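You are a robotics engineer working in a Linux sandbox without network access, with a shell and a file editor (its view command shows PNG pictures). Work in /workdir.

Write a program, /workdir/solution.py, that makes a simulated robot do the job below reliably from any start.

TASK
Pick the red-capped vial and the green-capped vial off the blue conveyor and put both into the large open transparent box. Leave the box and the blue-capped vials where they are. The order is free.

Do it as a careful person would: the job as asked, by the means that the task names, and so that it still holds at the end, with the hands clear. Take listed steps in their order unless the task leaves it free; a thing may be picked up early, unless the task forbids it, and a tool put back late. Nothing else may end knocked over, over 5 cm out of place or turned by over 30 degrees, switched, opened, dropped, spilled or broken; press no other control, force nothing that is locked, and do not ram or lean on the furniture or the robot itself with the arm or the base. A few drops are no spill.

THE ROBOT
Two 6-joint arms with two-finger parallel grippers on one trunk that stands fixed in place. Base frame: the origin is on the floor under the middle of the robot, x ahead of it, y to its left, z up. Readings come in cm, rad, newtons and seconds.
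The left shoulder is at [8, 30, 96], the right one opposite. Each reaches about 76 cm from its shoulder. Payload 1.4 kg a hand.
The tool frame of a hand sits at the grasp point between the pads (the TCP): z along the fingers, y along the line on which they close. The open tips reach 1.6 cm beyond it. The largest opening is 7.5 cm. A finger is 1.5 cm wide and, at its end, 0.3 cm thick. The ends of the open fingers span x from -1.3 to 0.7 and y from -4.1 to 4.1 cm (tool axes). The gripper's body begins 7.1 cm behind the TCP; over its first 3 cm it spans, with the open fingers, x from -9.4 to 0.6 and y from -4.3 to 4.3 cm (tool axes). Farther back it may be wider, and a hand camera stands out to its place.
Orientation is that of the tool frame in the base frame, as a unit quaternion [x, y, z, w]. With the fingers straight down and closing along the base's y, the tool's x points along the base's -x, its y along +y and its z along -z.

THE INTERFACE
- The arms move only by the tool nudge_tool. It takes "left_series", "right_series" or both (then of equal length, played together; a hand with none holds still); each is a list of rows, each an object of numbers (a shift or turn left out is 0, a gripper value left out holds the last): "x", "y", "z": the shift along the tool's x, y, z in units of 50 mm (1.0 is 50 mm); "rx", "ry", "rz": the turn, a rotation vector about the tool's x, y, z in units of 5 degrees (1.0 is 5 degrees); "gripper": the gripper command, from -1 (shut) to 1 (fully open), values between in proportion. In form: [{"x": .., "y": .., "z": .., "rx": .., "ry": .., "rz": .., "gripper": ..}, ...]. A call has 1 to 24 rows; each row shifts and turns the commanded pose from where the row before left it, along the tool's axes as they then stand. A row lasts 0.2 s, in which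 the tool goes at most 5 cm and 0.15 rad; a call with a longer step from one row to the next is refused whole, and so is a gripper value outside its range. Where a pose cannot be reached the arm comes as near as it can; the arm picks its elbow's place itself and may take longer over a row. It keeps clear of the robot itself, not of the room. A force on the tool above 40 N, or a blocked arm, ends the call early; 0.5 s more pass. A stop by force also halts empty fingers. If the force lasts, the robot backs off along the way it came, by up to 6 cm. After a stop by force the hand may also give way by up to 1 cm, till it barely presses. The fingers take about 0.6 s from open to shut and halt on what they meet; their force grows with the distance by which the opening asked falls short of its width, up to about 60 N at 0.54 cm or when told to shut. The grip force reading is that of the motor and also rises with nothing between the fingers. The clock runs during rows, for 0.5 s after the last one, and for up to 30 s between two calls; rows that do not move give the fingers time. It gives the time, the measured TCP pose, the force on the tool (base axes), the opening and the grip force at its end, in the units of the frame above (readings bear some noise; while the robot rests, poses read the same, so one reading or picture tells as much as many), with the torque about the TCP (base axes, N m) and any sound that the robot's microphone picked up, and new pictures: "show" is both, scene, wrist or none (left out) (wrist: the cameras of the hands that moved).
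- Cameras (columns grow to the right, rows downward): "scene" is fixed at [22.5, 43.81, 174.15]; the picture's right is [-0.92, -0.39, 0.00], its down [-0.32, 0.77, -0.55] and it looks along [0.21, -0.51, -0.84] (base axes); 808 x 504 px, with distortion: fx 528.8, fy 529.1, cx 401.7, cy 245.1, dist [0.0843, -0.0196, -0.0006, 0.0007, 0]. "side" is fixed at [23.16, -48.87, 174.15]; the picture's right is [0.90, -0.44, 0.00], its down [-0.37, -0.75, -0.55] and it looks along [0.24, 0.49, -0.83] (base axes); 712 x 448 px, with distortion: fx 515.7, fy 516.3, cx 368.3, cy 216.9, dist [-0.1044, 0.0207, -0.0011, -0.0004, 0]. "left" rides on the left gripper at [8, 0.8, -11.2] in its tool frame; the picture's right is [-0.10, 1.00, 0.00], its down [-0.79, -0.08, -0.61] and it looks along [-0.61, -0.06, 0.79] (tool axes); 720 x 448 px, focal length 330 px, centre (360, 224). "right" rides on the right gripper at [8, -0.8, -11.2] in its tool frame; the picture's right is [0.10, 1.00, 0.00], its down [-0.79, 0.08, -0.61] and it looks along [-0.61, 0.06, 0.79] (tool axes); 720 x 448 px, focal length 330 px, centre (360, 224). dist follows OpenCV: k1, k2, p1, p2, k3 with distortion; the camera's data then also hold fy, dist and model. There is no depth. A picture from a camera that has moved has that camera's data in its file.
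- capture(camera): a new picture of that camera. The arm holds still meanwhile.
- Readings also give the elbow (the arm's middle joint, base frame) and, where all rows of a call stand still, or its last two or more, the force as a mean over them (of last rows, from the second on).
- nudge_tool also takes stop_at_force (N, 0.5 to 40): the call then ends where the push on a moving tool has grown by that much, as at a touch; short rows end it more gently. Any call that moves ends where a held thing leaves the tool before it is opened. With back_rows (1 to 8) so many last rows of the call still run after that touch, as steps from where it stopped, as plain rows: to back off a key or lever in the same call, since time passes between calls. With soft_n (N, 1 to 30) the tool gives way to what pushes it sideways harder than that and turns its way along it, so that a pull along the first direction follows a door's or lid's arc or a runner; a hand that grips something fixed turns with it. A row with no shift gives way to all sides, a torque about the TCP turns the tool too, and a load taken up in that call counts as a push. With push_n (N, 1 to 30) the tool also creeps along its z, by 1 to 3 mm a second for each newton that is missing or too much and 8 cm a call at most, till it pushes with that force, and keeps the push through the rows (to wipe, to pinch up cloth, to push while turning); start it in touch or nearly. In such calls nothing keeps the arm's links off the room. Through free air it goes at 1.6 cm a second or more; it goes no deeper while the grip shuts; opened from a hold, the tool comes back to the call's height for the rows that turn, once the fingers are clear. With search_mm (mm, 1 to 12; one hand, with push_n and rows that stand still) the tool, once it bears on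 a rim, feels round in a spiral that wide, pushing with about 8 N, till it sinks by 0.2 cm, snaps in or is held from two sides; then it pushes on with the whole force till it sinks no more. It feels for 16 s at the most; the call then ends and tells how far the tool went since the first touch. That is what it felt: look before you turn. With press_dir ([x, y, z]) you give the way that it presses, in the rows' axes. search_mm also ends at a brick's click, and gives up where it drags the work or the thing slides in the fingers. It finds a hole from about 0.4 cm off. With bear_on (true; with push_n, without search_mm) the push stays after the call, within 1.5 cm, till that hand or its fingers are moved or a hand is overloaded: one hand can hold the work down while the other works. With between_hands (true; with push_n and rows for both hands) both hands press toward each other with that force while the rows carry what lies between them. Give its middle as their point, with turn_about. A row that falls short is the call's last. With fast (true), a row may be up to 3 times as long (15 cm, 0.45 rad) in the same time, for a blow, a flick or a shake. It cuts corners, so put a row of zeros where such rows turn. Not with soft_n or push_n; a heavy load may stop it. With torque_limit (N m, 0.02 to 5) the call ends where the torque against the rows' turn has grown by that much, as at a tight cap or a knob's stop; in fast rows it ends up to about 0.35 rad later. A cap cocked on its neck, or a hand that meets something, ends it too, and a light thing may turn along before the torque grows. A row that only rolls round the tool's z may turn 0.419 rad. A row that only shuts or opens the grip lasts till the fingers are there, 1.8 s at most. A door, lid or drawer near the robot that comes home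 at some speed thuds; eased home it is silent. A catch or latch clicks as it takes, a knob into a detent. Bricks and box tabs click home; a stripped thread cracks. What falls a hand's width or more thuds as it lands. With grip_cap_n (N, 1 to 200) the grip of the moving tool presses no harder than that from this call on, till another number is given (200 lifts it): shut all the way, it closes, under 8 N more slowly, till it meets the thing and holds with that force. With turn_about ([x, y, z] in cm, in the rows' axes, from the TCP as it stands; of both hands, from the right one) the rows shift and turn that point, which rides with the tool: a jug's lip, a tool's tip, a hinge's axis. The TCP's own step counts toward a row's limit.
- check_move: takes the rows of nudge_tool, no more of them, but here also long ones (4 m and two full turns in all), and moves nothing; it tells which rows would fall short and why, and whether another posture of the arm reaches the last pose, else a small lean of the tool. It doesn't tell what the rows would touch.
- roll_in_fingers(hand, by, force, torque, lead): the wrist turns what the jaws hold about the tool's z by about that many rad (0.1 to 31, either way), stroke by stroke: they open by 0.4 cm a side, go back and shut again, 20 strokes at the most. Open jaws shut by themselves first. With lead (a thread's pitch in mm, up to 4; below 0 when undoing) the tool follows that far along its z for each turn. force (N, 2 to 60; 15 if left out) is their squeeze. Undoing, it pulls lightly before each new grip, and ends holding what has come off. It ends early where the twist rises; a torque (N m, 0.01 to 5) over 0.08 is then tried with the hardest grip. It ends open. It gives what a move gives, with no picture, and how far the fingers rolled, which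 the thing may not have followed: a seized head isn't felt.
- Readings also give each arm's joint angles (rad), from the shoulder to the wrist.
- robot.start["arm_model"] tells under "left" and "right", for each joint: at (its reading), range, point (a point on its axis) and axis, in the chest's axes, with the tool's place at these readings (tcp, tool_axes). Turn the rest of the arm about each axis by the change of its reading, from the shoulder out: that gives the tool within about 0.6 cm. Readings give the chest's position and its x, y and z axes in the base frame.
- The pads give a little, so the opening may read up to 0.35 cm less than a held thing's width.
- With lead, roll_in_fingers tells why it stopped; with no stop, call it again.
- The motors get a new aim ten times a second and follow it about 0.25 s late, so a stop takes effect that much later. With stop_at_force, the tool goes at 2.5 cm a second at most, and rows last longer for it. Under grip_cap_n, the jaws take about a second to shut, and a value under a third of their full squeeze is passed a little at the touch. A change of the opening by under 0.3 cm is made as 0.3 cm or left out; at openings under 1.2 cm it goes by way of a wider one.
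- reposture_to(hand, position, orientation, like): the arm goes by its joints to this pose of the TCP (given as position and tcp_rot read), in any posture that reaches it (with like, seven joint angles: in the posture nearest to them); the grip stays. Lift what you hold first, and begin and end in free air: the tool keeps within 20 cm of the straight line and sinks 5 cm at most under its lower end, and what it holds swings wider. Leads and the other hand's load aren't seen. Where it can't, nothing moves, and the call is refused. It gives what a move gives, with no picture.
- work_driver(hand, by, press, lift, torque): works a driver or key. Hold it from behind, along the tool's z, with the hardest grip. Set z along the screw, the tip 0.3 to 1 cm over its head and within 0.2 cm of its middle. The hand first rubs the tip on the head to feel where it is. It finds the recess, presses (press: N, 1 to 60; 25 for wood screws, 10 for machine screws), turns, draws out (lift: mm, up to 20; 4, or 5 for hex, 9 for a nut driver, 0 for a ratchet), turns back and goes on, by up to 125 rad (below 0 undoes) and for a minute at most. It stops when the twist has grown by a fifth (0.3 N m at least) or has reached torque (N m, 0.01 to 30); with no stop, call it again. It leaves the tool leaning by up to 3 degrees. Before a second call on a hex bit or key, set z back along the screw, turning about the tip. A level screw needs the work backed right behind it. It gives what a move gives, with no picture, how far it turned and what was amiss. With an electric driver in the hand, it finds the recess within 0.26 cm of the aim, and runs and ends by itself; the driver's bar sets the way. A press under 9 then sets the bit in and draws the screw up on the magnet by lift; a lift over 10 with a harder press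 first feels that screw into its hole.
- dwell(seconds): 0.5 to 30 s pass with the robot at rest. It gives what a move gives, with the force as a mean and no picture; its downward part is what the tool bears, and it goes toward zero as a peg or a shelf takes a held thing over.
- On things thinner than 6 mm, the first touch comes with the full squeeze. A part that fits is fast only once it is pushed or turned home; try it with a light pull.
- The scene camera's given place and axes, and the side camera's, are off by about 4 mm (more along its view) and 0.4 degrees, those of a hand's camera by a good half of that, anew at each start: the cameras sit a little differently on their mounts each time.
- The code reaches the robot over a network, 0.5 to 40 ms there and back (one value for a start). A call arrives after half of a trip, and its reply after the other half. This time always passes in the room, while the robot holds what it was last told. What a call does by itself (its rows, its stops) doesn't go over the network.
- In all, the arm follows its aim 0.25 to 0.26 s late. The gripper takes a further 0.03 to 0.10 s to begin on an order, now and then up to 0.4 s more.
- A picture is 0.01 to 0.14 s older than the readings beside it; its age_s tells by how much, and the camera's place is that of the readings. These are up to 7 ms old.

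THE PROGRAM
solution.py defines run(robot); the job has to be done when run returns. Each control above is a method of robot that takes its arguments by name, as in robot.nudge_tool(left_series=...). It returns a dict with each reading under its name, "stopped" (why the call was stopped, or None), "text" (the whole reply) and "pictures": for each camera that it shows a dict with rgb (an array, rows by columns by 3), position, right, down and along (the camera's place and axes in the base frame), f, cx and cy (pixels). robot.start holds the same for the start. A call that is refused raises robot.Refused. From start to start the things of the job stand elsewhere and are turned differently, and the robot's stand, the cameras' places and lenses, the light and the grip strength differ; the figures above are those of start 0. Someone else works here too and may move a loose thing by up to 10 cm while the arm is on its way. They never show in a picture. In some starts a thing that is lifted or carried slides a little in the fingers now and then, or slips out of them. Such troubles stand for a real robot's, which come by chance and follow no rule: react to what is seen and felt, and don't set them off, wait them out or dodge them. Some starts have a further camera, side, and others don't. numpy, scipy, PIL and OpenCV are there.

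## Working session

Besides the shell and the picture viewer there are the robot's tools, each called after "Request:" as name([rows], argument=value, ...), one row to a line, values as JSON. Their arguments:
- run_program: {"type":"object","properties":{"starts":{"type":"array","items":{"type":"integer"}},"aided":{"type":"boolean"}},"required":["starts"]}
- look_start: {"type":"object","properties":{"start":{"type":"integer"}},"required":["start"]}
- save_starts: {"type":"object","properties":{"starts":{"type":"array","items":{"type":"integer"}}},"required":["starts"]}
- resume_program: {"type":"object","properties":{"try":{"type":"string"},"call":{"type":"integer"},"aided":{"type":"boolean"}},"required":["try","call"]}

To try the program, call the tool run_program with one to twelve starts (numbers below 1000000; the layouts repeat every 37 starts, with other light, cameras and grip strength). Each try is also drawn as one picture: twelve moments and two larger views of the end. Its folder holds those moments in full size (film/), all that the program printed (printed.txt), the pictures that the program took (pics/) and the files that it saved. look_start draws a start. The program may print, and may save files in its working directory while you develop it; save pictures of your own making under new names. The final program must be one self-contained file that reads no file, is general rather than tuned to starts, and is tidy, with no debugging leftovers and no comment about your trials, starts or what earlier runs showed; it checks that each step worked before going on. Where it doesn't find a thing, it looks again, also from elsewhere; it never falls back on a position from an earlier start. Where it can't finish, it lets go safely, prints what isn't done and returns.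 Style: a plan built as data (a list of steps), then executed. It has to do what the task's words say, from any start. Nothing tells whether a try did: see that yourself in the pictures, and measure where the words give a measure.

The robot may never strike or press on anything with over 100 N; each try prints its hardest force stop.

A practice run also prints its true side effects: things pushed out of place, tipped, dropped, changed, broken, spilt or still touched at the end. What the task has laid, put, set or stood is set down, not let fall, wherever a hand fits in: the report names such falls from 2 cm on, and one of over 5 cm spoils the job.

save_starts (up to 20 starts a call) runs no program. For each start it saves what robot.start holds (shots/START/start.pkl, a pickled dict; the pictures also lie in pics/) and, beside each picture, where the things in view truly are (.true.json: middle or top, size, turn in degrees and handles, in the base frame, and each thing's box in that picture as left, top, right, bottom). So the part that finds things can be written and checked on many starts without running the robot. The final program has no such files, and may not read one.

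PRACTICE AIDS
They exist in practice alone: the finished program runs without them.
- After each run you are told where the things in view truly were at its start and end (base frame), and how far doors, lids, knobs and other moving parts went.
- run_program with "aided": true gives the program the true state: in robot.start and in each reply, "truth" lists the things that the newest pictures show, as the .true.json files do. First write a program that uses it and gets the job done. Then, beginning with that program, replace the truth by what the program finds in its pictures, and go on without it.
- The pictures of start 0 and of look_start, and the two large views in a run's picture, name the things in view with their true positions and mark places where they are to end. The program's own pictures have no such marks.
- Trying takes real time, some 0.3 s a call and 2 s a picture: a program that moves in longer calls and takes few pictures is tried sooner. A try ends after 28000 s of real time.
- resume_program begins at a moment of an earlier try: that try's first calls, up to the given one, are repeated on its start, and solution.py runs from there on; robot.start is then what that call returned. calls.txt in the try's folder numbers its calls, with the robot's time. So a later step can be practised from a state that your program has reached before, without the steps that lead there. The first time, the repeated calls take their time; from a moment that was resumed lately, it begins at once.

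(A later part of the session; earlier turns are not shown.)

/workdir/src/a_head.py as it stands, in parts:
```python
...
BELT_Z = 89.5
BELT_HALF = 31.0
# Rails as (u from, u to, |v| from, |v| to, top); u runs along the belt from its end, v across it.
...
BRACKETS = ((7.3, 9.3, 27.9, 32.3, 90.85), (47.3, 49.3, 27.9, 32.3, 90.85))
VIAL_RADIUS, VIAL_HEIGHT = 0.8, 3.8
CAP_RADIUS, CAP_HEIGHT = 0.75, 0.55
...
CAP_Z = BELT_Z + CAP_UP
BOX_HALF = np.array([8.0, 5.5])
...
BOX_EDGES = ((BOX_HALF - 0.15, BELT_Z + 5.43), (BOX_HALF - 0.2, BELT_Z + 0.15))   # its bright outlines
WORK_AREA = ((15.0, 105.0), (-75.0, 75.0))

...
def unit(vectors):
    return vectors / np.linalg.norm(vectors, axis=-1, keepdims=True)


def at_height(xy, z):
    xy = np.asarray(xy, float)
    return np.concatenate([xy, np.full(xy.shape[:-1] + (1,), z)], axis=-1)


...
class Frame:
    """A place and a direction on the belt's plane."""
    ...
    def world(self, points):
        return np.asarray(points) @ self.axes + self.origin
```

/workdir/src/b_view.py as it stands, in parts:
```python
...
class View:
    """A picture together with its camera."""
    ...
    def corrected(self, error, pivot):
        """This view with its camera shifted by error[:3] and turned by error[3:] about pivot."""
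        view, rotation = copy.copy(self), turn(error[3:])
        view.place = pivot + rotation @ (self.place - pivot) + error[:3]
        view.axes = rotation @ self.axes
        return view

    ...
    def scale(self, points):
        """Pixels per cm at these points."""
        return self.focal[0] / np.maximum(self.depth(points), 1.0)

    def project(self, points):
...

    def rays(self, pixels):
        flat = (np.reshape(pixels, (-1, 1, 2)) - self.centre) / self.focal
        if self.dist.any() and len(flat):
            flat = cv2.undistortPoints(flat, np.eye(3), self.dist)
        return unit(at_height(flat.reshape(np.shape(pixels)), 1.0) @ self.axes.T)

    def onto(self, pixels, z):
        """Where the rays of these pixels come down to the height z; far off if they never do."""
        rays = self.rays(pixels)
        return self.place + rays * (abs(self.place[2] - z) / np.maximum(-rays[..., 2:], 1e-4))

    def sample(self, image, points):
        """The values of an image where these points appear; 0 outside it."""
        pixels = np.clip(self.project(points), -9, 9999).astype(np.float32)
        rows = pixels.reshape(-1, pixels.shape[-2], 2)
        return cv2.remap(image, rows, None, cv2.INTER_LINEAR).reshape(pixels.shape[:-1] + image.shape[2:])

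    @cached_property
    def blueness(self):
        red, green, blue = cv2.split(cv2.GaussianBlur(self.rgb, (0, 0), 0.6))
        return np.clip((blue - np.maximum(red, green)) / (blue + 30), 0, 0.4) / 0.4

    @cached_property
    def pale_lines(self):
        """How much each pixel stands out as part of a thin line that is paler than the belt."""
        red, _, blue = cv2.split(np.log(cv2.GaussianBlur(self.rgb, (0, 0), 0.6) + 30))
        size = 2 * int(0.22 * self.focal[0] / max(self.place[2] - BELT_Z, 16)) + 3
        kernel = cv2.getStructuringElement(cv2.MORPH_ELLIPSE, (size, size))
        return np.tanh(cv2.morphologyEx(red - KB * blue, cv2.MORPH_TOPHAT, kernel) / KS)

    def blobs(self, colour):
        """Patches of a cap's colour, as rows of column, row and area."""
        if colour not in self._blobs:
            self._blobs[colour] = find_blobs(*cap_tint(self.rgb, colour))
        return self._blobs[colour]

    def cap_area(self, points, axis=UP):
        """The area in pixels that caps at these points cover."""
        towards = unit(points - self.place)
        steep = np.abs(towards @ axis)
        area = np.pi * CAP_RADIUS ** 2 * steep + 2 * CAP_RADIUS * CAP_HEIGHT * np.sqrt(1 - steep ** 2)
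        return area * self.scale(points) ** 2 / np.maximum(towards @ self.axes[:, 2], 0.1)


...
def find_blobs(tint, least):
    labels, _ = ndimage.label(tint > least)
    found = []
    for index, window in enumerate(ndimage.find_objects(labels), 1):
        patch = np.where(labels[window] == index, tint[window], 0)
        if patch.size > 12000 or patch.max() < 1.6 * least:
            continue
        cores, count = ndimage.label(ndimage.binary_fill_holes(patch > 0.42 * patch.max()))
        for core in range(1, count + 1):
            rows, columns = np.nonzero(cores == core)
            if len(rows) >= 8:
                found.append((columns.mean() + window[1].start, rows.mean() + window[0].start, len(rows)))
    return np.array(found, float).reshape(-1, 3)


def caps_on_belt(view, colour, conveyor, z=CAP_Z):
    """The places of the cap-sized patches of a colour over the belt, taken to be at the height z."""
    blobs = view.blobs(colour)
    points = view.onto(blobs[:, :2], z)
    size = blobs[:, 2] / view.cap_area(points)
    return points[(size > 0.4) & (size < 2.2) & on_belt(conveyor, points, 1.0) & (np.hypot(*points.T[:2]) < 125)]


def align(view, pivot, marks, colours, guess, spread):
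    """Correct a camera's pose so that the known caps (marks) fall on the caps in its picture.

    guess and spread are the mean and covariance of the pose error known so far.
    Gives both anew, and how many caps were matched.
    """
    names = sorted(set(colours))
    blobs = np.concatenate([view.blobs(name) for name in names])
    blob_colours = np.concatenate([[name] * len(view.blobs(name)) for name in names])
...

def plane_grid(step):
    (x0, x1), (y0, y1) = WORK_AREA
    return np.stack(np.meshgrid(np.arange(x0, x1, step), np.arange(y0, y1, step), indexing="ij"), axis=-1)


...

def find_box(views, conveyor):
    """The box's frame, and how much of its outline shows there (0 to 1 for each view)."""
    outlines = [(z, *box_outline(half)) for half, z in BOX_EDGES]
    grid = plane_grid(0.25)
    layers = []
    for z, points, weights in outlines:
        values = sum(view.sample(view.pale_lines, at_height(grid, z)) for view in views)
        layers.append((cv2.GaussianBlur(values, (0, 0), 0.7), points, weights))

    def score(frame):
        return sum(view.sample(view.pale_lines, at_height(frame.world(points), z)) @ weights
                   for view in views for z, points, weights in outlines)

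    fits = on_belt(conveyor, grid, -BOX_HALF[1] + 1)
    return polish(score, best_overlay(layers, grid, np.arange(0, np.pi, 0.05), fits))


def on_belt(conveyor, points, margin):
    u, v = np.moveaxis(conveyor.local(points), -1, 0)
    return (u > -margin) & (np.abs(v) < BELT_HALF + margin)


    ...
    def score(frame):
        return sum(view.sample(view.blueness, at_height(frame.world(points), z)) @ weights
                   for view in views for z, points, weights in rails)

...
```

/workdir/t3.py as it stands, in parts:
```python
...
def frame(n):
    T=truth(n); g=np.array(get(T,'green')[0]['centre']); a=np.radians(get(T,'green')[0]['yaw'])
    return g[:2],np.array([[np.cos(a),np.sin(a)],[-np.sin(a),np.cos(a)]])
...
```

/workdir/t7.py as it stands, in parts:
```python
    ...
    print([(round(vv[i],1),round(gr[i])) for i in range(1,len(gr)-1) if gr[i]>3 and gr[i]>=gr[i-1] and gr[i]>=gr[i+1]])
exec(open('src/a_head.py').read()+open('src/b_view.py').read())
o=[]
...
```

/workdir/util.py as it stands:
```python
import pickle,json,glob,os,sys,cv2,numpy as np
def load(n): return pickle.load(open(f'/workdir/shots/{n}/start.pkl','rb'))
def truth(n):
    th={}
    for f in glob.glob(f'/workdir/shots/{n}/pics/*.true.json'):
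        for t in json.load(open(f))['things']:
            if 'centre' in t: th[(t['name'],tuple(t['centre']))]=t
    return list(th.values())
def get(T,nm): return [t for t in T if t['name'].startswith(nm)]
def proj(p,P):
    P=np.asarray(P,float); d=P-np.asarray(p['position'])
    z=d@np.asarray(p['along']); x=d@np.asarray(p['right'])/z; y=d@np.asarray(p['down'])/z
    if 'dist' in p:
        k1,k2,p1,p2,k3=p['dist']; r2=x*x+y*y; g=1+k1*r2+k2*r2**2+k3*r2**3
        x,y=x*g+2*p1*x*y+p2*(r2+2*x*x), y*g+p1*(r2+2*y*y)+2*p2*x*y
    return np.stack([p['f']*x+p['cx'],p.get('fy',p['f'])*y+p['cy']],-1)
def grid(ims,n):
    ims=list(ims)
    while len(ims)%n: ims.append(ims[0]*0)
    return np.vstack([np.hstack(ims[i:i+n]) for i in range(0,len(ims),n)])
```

```bash
cd /workdir; python3 - <<'E'
s=open('src/a_head.py').read()
a=s.index('BELT_HALF'); b=s.index('VIAL_RADIUS,')
s=s[:a]+"RAIL_Z = 91.0                       # the highest of the conveyor's rails\n"+s[b:]
open('src/a_head.py','w').write(s)
s=open('src/b_view.py').read()
s=s[:s.index('def on_belt')]+'''def find_belt(views):
    """The outline of the blue belt near the robot, as a convex polygon; None if it does not show."""
    grid = plane_grid(0.5)
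    blue = np.max([view.sample(view.blueness, at_height(grid, BELT_Z)) for view in views], axis=0) > 0.4
    labels, count = ndimage.label(ndimage.binary_opening(blue, iterations=2))
    areas = np.bincount(labels.ravel())
    wide = np.isin(labels, [index for index in range(1, count + 1) if areas[index] > 600])
    return cv2.convexHull(grid[wide].astype(np.float32))[:, 0] if wide.any() else None


def inside(polygon, points):
    """How far the points lie inside a convex polygon whose corners run anticlockwise."""
    sides = unit(np.roll(polygon, -1, axis=0) - polygon)
    inward = np.c_[-sides[:, 1], sides[:, 0]]
    return (points[..., :2] @ inward.T - np.sum(polygon * inward, axis=1)).min(axis=-1)

'''
s=s.replace("def find_box(views, conveyor)","def find_box(views, belt)").replace("on_belt(conveyor, grid, -BOX_HALF[1] + 1)","inside(belt, grid) > 0")
a=s.index('def caps_on_belt'); b=s.index('def align')
s=s[:a]+'''def caps_on_belt(view, colour, belt):
    """The places of the caps of a colour that a view from above shows on standing vials."""
    blobs = view.blobs(colour)
    points = view.onto(blobs[:, :2], CAP_Z)
    size = blobs[:, 2] / view.cap_area(points)
    keep = (size > 0.4) & (size < 2.6) & (inside(belt, points) > -6)
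    if keep.any():
        keep &= blobs[:, 3] > 0.62 * np.percentile(blobs[keep, 3], 70)
    return points[keep]


'''+s[b:]
s=s.replace("rows.mean() + window[0].start, len(rows)))","rows.mean() + window[0].start,\n                              len(rows), patch[rows, columns].mean()))").replace("reshape(-1, 3)\n\n\ndef caps","reshape(-1, 4)\n\n\ndef caps").replace("as rows of column, row and area.","as rows of column, row, area and strength.")
open('src/b_view.py','w').write(s)
E
cat > e2.py <<'E'
import time
from util import *
exec(open('src/a_head.py').read()+open('src/b_view.py').read())
from t3 import frame
np.set_printoptions(linewidth=200,suppress=True,precision=2)
BL=np.load('blues.npy'); BL=BL[BL[:,0]>5]
E=[];S=[];FP=[];N=[];IN=[]
for n in [int(a) for a in sys.argv[1:]] or range(37):
    s=load(n);T=truth(n); g,A=frame(n%37); bl=BL@A+g
    for cn in ['scene','side']:
        if cn not in s['pictures']: continue
        v=View(s['pictures'][cn]); cv=find_belt([v])
        C={c:caps_on_belt(v,c,cv)[:,:2] for c in ['red','green','blue']}
        D=C['blue'][:,None]-bl; d=np.linalg.norm(D,axis=2); m=d.min(1)<1.6
        off=np.median(D[np.arange(len(D)),d.argmin(1)][m],0); d=np.linalg.norm(D-off,axis=2)
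        fp=C['blue'][d.min(1)>1.9]; fp=(fp-off-g)@A.T; fp=fp[(fp[:,0]<30)&(np.linalg.norm(fp,axis=1)>1.2)&(fp[:,1]>-15)]
        N.append((d.min(0)<.5).sum()); IN.append(inside(cv,np.array([[0,30.4],[10,30.4],[-5.3,0],[-5.3,25]])@A+g+off))
        if len(fp) or len(C['red'])!=1 or len(C['green'])!=1:
            print(n,cn,len(C['red']),len(C['green']),'blue',N[-1],'fp',fp.round(1).tolist())
print(np.percentile(N,[0,10,50])); print(np.percentile(IN,[0,10,50,90,100],axis=0))
E
python3 e2.py
cat > e3.py <<'E'
from util import *
exec(open('src/a_head.py').read()+open('src/b_view.py').read())
np.set_printoptions(linewidth=200,suppress=True,precision=2)
for KB,KS in [(0,.25),(.7,.15),(.7,.08),(1,.1)]:
    out=[]
    for n,cn in [(1,'side'),(16,'scene'),(17,'scene'),(28,'scene'),(27,'scene'),(26,'scene'),(20,'side'),(35,'side'),(5,'scene')]:
        v=View(load(n)['pictures'][cn]); belt=find_belt([v]); t=np.array(get(truth(n),'transparent')[0]['centre'][:2])
        o=inside; r=[]
        for sg in [1,-1]:
            inside=lambda b,g:(o(b,g)>0)&(sg*(np.linalg.norm(g-t,axis=-1)-1.8)<0); r.append(find_box([v],belt)[1])
        inside=o; out.append('%.2f/%.2f'%tuple(r))
    print(KB,KS,*out)
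E
python3 e3.py
```

```text
7 side 2 1 blue 29 fp []
8 scene 2 1 blue 28 fp []
10 side 1 1 blue 22 fp [[5.0, 28.0]]
13 side 2 1 blue 29 fp []
16 scene 0 1 blue 26 fp []
16 side 2 1 blue 27 fp []
18 side 2 1 blue 27 fp []
19 side 2 1 blue 29 fp []
27 side 2 1 blue 32 fp []
28 side 2 1 blue 29 fp []
34 scene 1 1 blue 17 fp [[19.0, 29.7]]
34 side 2 1 blue 31 fp []
[13.  20.3 27. ]
[[-19.63 -10.75 -10.36 -21.85]
 [ -1.49  -1.4   -0.96  -1.47]
 [ -0.51  -0.38  -0.25  -0.46]
 [  0.79   1.93   1.07   1.03]
 [  1.71   3.22   1.64   1.76]]Traceback (most recent call last):
  File "/workdir/e3.py", line 10, in <module>
    inside=lambda b,g:(o(b,g)>0)&(sg*(np.linalg.norm(g-t,axis=-1)-1.8)<0); r.append(find_box([v],belt)[1])
                                                                                    ~~~~~~~~^^^^^^^^^^
  File "<string>", line 326, in find_box
  File "<string>", line 292, in polish
AttributeError: 'NoneType' object has no attribute 'x'
```

```bash
cd /workdir; cat > e3.py <<'E'
from util import *
exec(open('src/a_head.py').read()+open('src/b_view.py').read())
np.set_printoptions(linewidth=200,suppress=True,precision=2)
for KB,KS in [(0,.25),(0,.1),(.7,.15),(.7,.07),(1,.1)]:
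    out=[]
    for n,cn in [(1,'side'),(16,'scene'),(17,'scene'),(28,'scene'),(27,'scene'),(26,'scene'),(20,'side'),(35,'side'),(5,'scene')]:
        v=View(load(n)['pictures'][cn]); t=np.array(get(truth(n),'transparent')[0]['centre'][:2])
        r=[]
        for sg in [1,-1]:
            inside=lambda b,g:1.*(sg*(np.linalg.norm(g-t,axis=-1)-1.8)<0); r.append(find_box([v],None)[1])
        out.append('%.2f/%.2f'%tuple(r))
    print(KB,KS,*out)
E
python3 e3.py
```

```text
0 0.25 0.15/0.16 0.20/0.19 0.22/0.19 0.13/0.22 0.26/0.22 0.32/0.17 0.34/0.22 0.34/0.23 0.58/0.35
0 0.1 0.27/0.25 0.25/0.21 0.37/0.29 0.16/0.33 0.40/0.28 0.46/0.24 0.46/0.29 0.45/0.32 0.65/0.40
0.7 0.15 0.21/0.18 0.16/0.21 0.26/0.22 0.12/0.25 0.28/0.20 0.39/0.16 0.40/0.26 0.38/0.25 0.59/0.35
0.7 0.07 0.35/0.29 0.22/0.24 0.39/0.29 0.19/0.33 0.42/0.29 0.51/0.27 0.52/0.33 0.50/0.33 0.65/0.40
1 0.1 0.27/0.17 0.11/0.23 0.29/0.24 0.17/0.27 0.28/0.21 0.46/0.24 0.47/0.31 0.43/0.24 0.58/0.35
```

```bash
cd /workdir; python3 - <<'E'
s=open('src/b_view.py').read()
a=s.index('    @cached_property\n    def pale_lines'); b=s.index('    def blobs')
s=s[:a]+'''    @cached_property
    def paleness(self):
        red, _, blue = cv2.split(np.log(cv2.GaussianBlur(self.rgb, (0, 0), 0.5) + 30))
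        return red - KB * blue

'''+s[b:]
s=s[:s.index('def plane_grid')]+'''def plane_grid(frame, step):
    """Points on the work area, in rows along the axes of a frame."""
    ticks = np.arange(-WORK_RADIUS, WORK_RADIUS + step / 2, step)
    return frame.world(np.stack(np.meshgrid(ticks, ticks, indexing="ij"), axis=-1))


def box_segments():
    """The box's bright outlines in pieces, as (height, axis along which it runs, middle)."""
    return [(z, axis, np.array([along, sign * half[1]] if axis == 0 else [sign * half[0], along]))
            for half, z in BOX_EDGES for sign in (1, -1)
            for axis, places in enumerate(((-5.0, 0.0, 5.0), (-2.5, 2.5))) for along in places]


def ridge(middle, one_side, other_side):
    """Near 1 where a line is paler than both its sides."""
    return np.tanh(np.maximum(middle - np.maximum(one_side, other_side), 0) / KS)


def box_score(views, frame):
    """How much of the box's outline shows in this frame: 0 to 1 for each view."""
    along = np.linspace(-2.2, 2.2, 12)[:, None]
    points = np.array([at_height(frame.world(middle + along * np.eye(2)[axis]), z) for z, axis, middle in box_segments()])
    total = 0.0
    for view in views:
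        aside = unit(np.cross(points[:, -1:] - points[:, :1], points - view.place))
        aside *= np.maximum(0.35, 2.2 / view.scale(points))[..., None]
        lines = [view.sample(view.paleness, points + sign * aside).mean(axis=1) for sign in (0, 1, -1)]
        total += np.mean(ridge(*lines) * view.shows(points).all(axis=1))
    return total


def fit_box(views, frame):
    """The box's frame near the given one, and its score."""
    start = np.array([frame.x, frame.y, frame.yaw])
    simplex = start + np.vstack([np.zeros(3), np.diag([0.2, 0.2, 0.02])])
    fit = minimize(lambda values: -box_score(views, Frame(*values)), start, method="Nelder-Mead",
                   options={"initial_simplex": simplex, "xatol": 0.005, "fatol": 1e-3})
    return Frame(*fit.x), -fit.fun


def search_box(views, step=0.25):
    """The best frame for the box in the whole work area, and its score."""
    grid = plane_grid(Frame(*WORK_MIDDLE, 0.0), step)
    size, pad = len(grid), int(BOX_HALF[0] / step) + 1
    planes = {z: [view.sample(view.paleness, at_height(grid, z)) for view in views] for _, z in BOX_EDGES}
    candidates = []
    for yaw in np.arange(0, np.pi / 2, 0.035):
        canvas = Frame(*WORK_MIDDLE, yaw)
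        warp = cv2.getRotationMatrix2D(((size - 1) / 2,) * 2, -np.degrees(yaw), 1)
        ridges = {}
        for z, images in planes.items():
            turned = [cv2.warpAffine(image, warp, (size, size)) for image in images]
            for axis in (0, 1):
                lines = [cv2.blur(image, (1, 19) if axis == 0 else (19, 1)) for image in turned]
                ridges[z, axis] = sum(ridge(line, np.roll(line, 3, 1 - axis), np.roll(line, -3, 1 - axis)) for line in lines)
        for across in (False, True):
            total = 0
            for z, axis, middle in box_segments():
                i, j = pad + np.rint((middle[::-1] if across else middle) / step).astype(int)
                total = total + ridges[z, axis ^ across][i:i + size - 2 * pad, j:j + size - 2 * pad]
            cell = np.array(np.unravel_index(total.argmax(), total.shape)) + pad
            candidates.append((total.max(), Frame(*canvas.world(cell * step - WORK_RADIUS), yaw + across * np.pi / 2)))
    candidates.sort(key=lambda candidate: -candidate[0])
    return max((fit_box(views, frame) for _, frame in candidates[:6]), key=lambda fit: fit[1])

'''
s=s.replace('''    def rays(self''','''    def shows(self, points):
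        pixels = self.project(points)
        return np.all((pixels > 2) & (pixels < np.array(self.rgb.shape[1::-1]) - 3), axis=-1)

    def rays(self''')
open('src/b_view.py','w').write(s)
s=open('src/a_head.py').read()
s=s.replace("WORK_AREA = ((15.0, 105.0), (-75.0, 75.0))","WORK_MIDDLE, WORK_RADIUS = (55.0, 0.0), 70.0")
open('src/a_head.py','w').write(s)
E
cat > e3.py <<'E'
import time
from util import *
exec(open('src/a_head.py').read()+open('src/b_view.py').read())
np.set_printoptions(linewidth=200,suppress=True,precision=2)
for KB,KS in [(0,.1),(0,.05),(.5,.08),(.5,.04),(.8,.04)]:
    out=[];t0=time.time()
    for n,cn in [(1,'side'),(16,'scene'),(17,'scene'),(28,'scene'),(27,'scene'),(26,'scene'),(20,'side'),(35,'side'),(5,'scene')]:
        p=load(n)['pictures'][cn]; v=View(p); t=np.array(get(truth(n),'transparent')[0]['centre'])
        b,sc=search_box([v]); 
        m=np.zeros(v.rgb.shape[:2],np.uint8); cv2.circle(m,tuple(v.project(t).astype(int).tolist()),int(v.scale(t)*10),1,-1)
        v2=View(p); v2.rgb[m>0]=cv2.GaussianBlur(v2.rgb,(0,0),8)[m>0]
        out.append('%s%.2f/%.2f'%('' if np.linalg.norm(b.origin-t[:2])<1.5 else 'X',sc,search_box([v2])[1]))
    print(KB,KS,*out,round((time.time()-t0)/18,1))
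E
python3 e3.py
```

```text
0 0.1 0.39/0.30 X0.25/0.26 X0.30/0.30 X0.21/0.42 X0.30/0.33 0.61/0.23 0.57/0.23 0.65/0.27 0.74/0.23 2.7
0 0.05 0.50/0.37 X0.39/0.34 X0.40/0.40 X0.40/0.48 X0.36/0.43 0.72/0.31 0.64/0.32 0.73/0.36 0.75/0.30 2.7
0.5 0.08 0.42/0.26 X0.29/0.29 X0.30/0.30 X0.18/0.41 X0.44/0.27 0.62/0.22 0.59/0.20 0.65/0.27 0.73/0.22 2.8
0.5 0.04 0.54/0.37 X0.38/0.40 X0.39/0.38 X0.32/0.47 X0.55/0.37 0.73/0.26 0.64/0.35 0.74/0.33 0.74/0.27 2.7
0.8 0.04 0.58/0.33 X0.28/0.27 X0.39/0.37 X0.45/0.45 X0.56/0.32 0.71/0.33 0.64/0.26 0.72/0.33 0.70/0.29 2.5
```

```bash
cd /workdir; cat > e4.py <<'E'
from util import *
exec(open('src/a_head.py').read()+open('src/b_view.py').read())
KB,KS=.5,.05; ims=[]
for n,cn in [(16,'scene'),(17,'scene'),(28,'scene'),(27,'scene')]:
    p=load(n)['pictures'][cn]; v=View(p); T=get(truth(n),'transparent')[0]; t=np.array(T['centre'])
    b,sc=search_box([v]); im=p['rgb'][...,::-1].copy()
    tb=max((fit_box([v],Frame(t[0]+dx,t[1]+dy,np.radians(T['yaw']))) for dx in [-.5,0,.5] for dy in [-.5,0,.5]),key=lambda f:f[1])
    print(n,b,sc,tb)
    for half,z in BOX_EDGES:
        q=v.project(at_height(b.world(half*[[1,1],[1,-1],[-1,-1],[-1,1]]),z)); cv2.polylines(im,[q.astype(np.int32)],True,(0,255,255))
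    ims.append(im)
cv2.imwrite('v/a.png',grid(ims,2))
E
python3 e4.py
```

```text
16 Frame(x=np.float64(61.08458905115961), y=np.float64(16.936454657607232), yaw=np.float64(0.7848102709504208)) 0.3427185118198395 (Frame(x=np.float64(62.50951217421128), y=np.float64(-6.3553655121170545), yaw=np.float64(2.215178421290739)), np.float64(0.3125891089439392))
17 Frame(x=np.float64(66.04812373365873), y=np.float64(5.725051945745163), yaw=np.float64(2.3328851051533217)) 0.3502999544143677 (Frame(x=np.float64(55.494048257184645), y=np.float64(0.2035565581243571), yaw=np.float64(2.310227251199928)), np.float64(0.32437047362327576))
28 Frame(x=np.float64(94.66218627872604), y=np.float64(-7.076277444530001), yaw=np.float64(2.3521235547277852)) 0.4515925943851471 (Frame(x=np.float64(60.527092905459455), y=np.float64(-6.211547703595468), yaw=np.float64(-0.6399315754116708)), np.float64(0.3598123788833618))
27 Frame(x=np.float64(51.49457452411546), y=np.float64(-1.7732373927876166), yaw=np.float64(2.314391638598237)) 0.520861029624939 (Frame(x=np.float64(50.922300624787624), y=np.float64(-2.323022097543353), yaw=np.float64(-0.824933854792079)), np.float64(0.5700539946556091))
```

View /workdir/v/a.png

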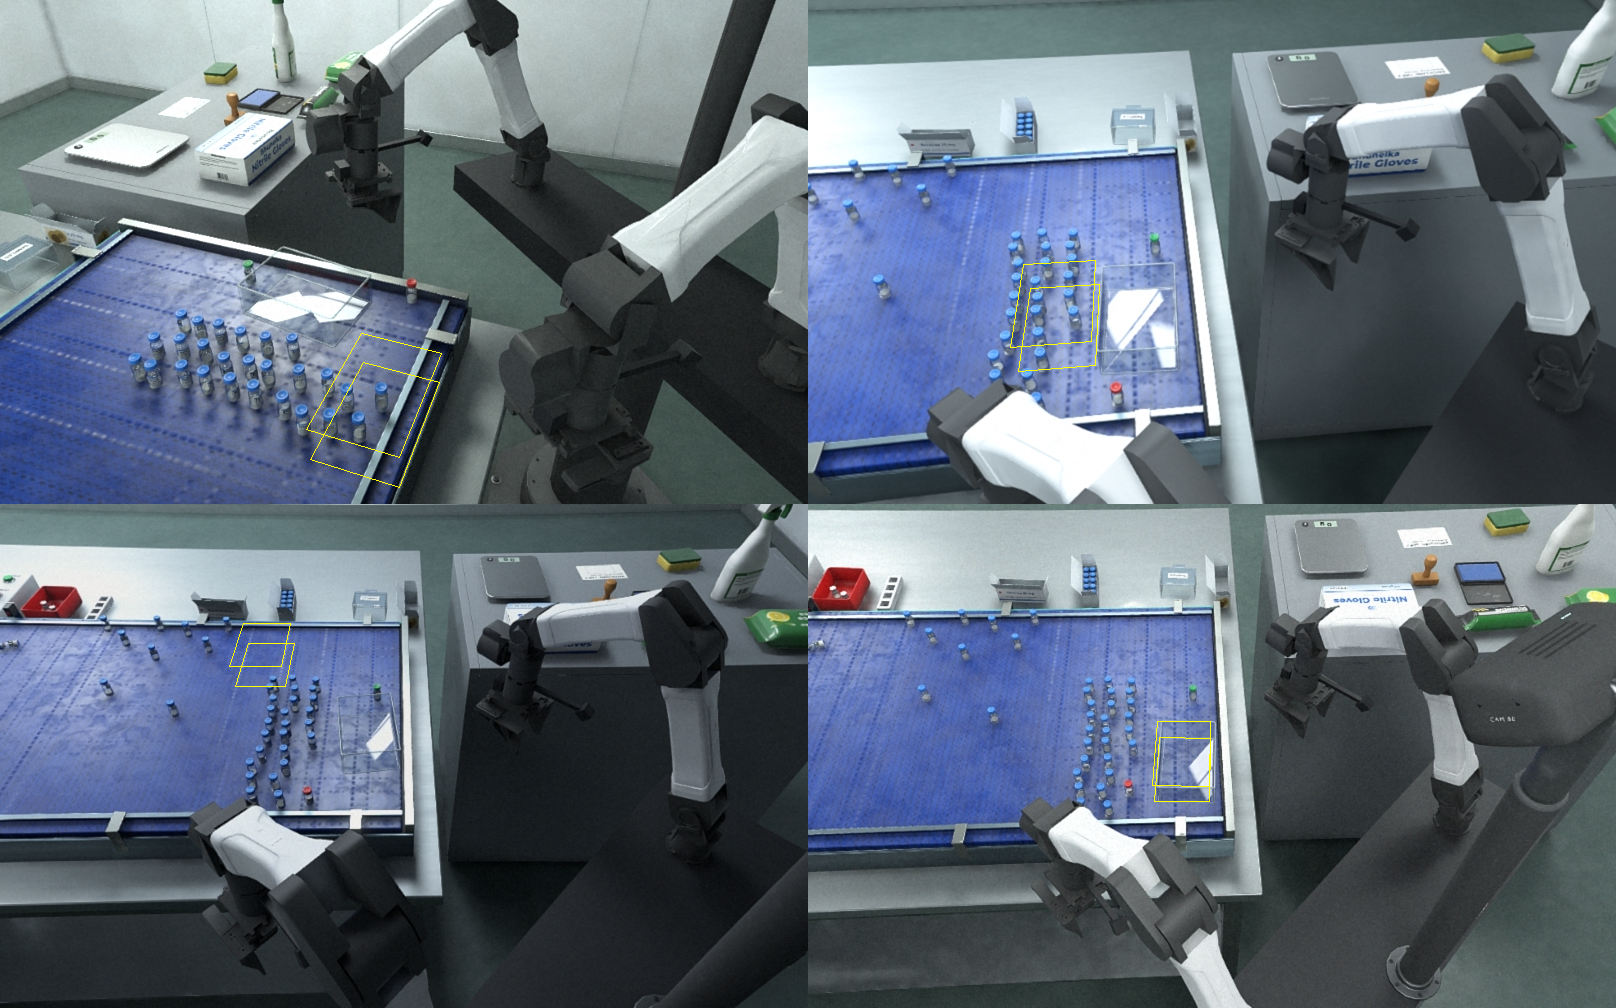

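```bash
cd /workdir; cat > e5.py <<'E'
from util import *
import time
exec(open('src/a_head.py').read()+open('src/b_view.py').read())
np.set_printoptions(linewidth=200,suppress=True,precision=2)
KB,KS=.5,.08
L=pickle.load(open('runs/003_start0/log.pkl','rb')); s=load(0)
sv=View(s['pictures']['scene']); belt=find_belt_([sv]) if 0 else None
inside=lambda b,p: 100-np.hypot(p[...,0]-50,p[...,1])*2
C={c:caps_on_belt(sv,c,belt) for c in ['red','green','blue']}
marks=np.concatenate(list(C.values())); cols=sum([[c]*len(C[c]) for c in C],[]); print({c:len(C[c]) for c in C})
for k,l in enumerate(L):
    for side in ['left','right']:
        p=l['rep']['pictures'].get(side)
        if p is None: continue
        v=View(p); tcp=np.array(l['rep'][side+'_position']); t0=time.time()
        e,S,n=align(v,tcp,marks,cols,np.zeros(6),np.diag([.8]*3+[.07]*3)**2); t1=time.time()
        v=v.corrected(e,tcp); b,sc=search_box([v]); tb=[t for t in l['rep']['truth'] if t['name'].startswith('transp')]
        print(k,side,n,e[:3],np.degrees(e[3:]).round(1),'sd',np.sqrt(np.diag(S))[:3],'%.1fs box %.2f %.2f %.1f sc %.2f'%(t1-t0,b.x,b.y,np.degrees(b.yaw),sc), tb[0].get('top',tb[0].get('centre'))[:2] if tb else None)
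E
python3 e5.py
```

```text
{'red': 1, 'green': 1, 'blue': 30}
1 right 14 [ 0.3   0.21 -0.  ] [ 1.6 -1.1 -2.1] sd [0.14 0.15 0.19] 0.7s box 53.26 -5.19 136.3 sc 0.97 [52.7, -5.3]
2 right 24 [ 0.42  0.06 -0.01] [ 1.6 -0.6 -1.7] sd [0.06 0.07 0.07] 0.4s box 53.29 -5.25 134.8 sc 1.00 [52.7, -5.3]
3 right 20 [0.27 0.2  0.  ] [ 1.8 -0.5 -1.1] sd [0.05 0.07 0.06] 0.7s box 53.24 -5.29 135.5 sc 0.90 [52.7, -5.3]
4 right 22 [0.28 0.16 0.09] [ 2.  -0.6 -0.8] sd [0.06 0.06 0.06] 0.6s box 53.20 -5.22 135.1 sc 0.70 [52.7, -5.3]
5 right 25 [ 0.4  -0.01 -0.  ] [ 1.7 -0.6 -1.7] sd [0.06 0.07 0.07] 0.7s box 53.29 -5.26 134.8 sc 1.00 [52.7, -5.3]
6 right 12 [0.29 0.19 0.14] [ 1.9 -0.8 -1.1] sd [0.08 0.07 0.09] 0.6s box 53.32 -5.29 136.1 sc 0.45 [52.7, -5.4]
7 right 8 [ 0.03 -0.92 -0.24] [ 3.1 -1.   0.4] sd [0.1  0.12 0.13] 0.7s box 74.75 18.51 59.4 sc 0.42 [53.9, -5.9]
8 right 12 [0.67 0.25 0.07] [ 1.7 -1.4 -1.6] sd [0.17 0.13 0.17] 0.8s box 55.38 -8.74 138.4 sc 0.66 [54.8, -8.7]
9 right 14 [ 0.68  0.44 -0.09] [ 1.7 -1.5 -1.8] sd [0.16 0.12 0.15] 0.6s box 55.54 -8.51 137.2 sc 0.65 [54.8, -8.7]
11 left 8 [ 0.67  0.23 -0.06] [ 1.3  1.4 -0.2] sd [0.28 0.08 0.35] 0.6s box 55.58 -8.53 137.3 sc 0.80 [54.8, -8.7]
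12 left 12 [ 0.4   0.31 -0.22] [1.4 1.8 0.2] sd [0.19 0.06 0.17] 0.7s box 55.75 -8.55 135.3 sc 0.64 [54.8, -8.7]
13 left 10 [ 0.53  0.3  -0.45] [1.4 2.  0.1] sd [0.12 0.05 0.07] 0.7s box 55.75 21.13 45.6 sc 0.42 [54.8, -8.7]
14 left 20 [ 0.51  0.4  -0.53] [1.5 1.8 0.3] sd [0.08 0.04 0.08] 0.6s box 55.66 -8.67 137.3 sc 0.75 [54.8, -8.7]
15 left 7 [ 0.82  0.12 -0.08] [ 1.   1.9 -0.7] sd [0.3  0.08 0.4 ] 0.7s box 55.65 -8.56 136.3 sc 0.80 [54.8, -8.7]
```

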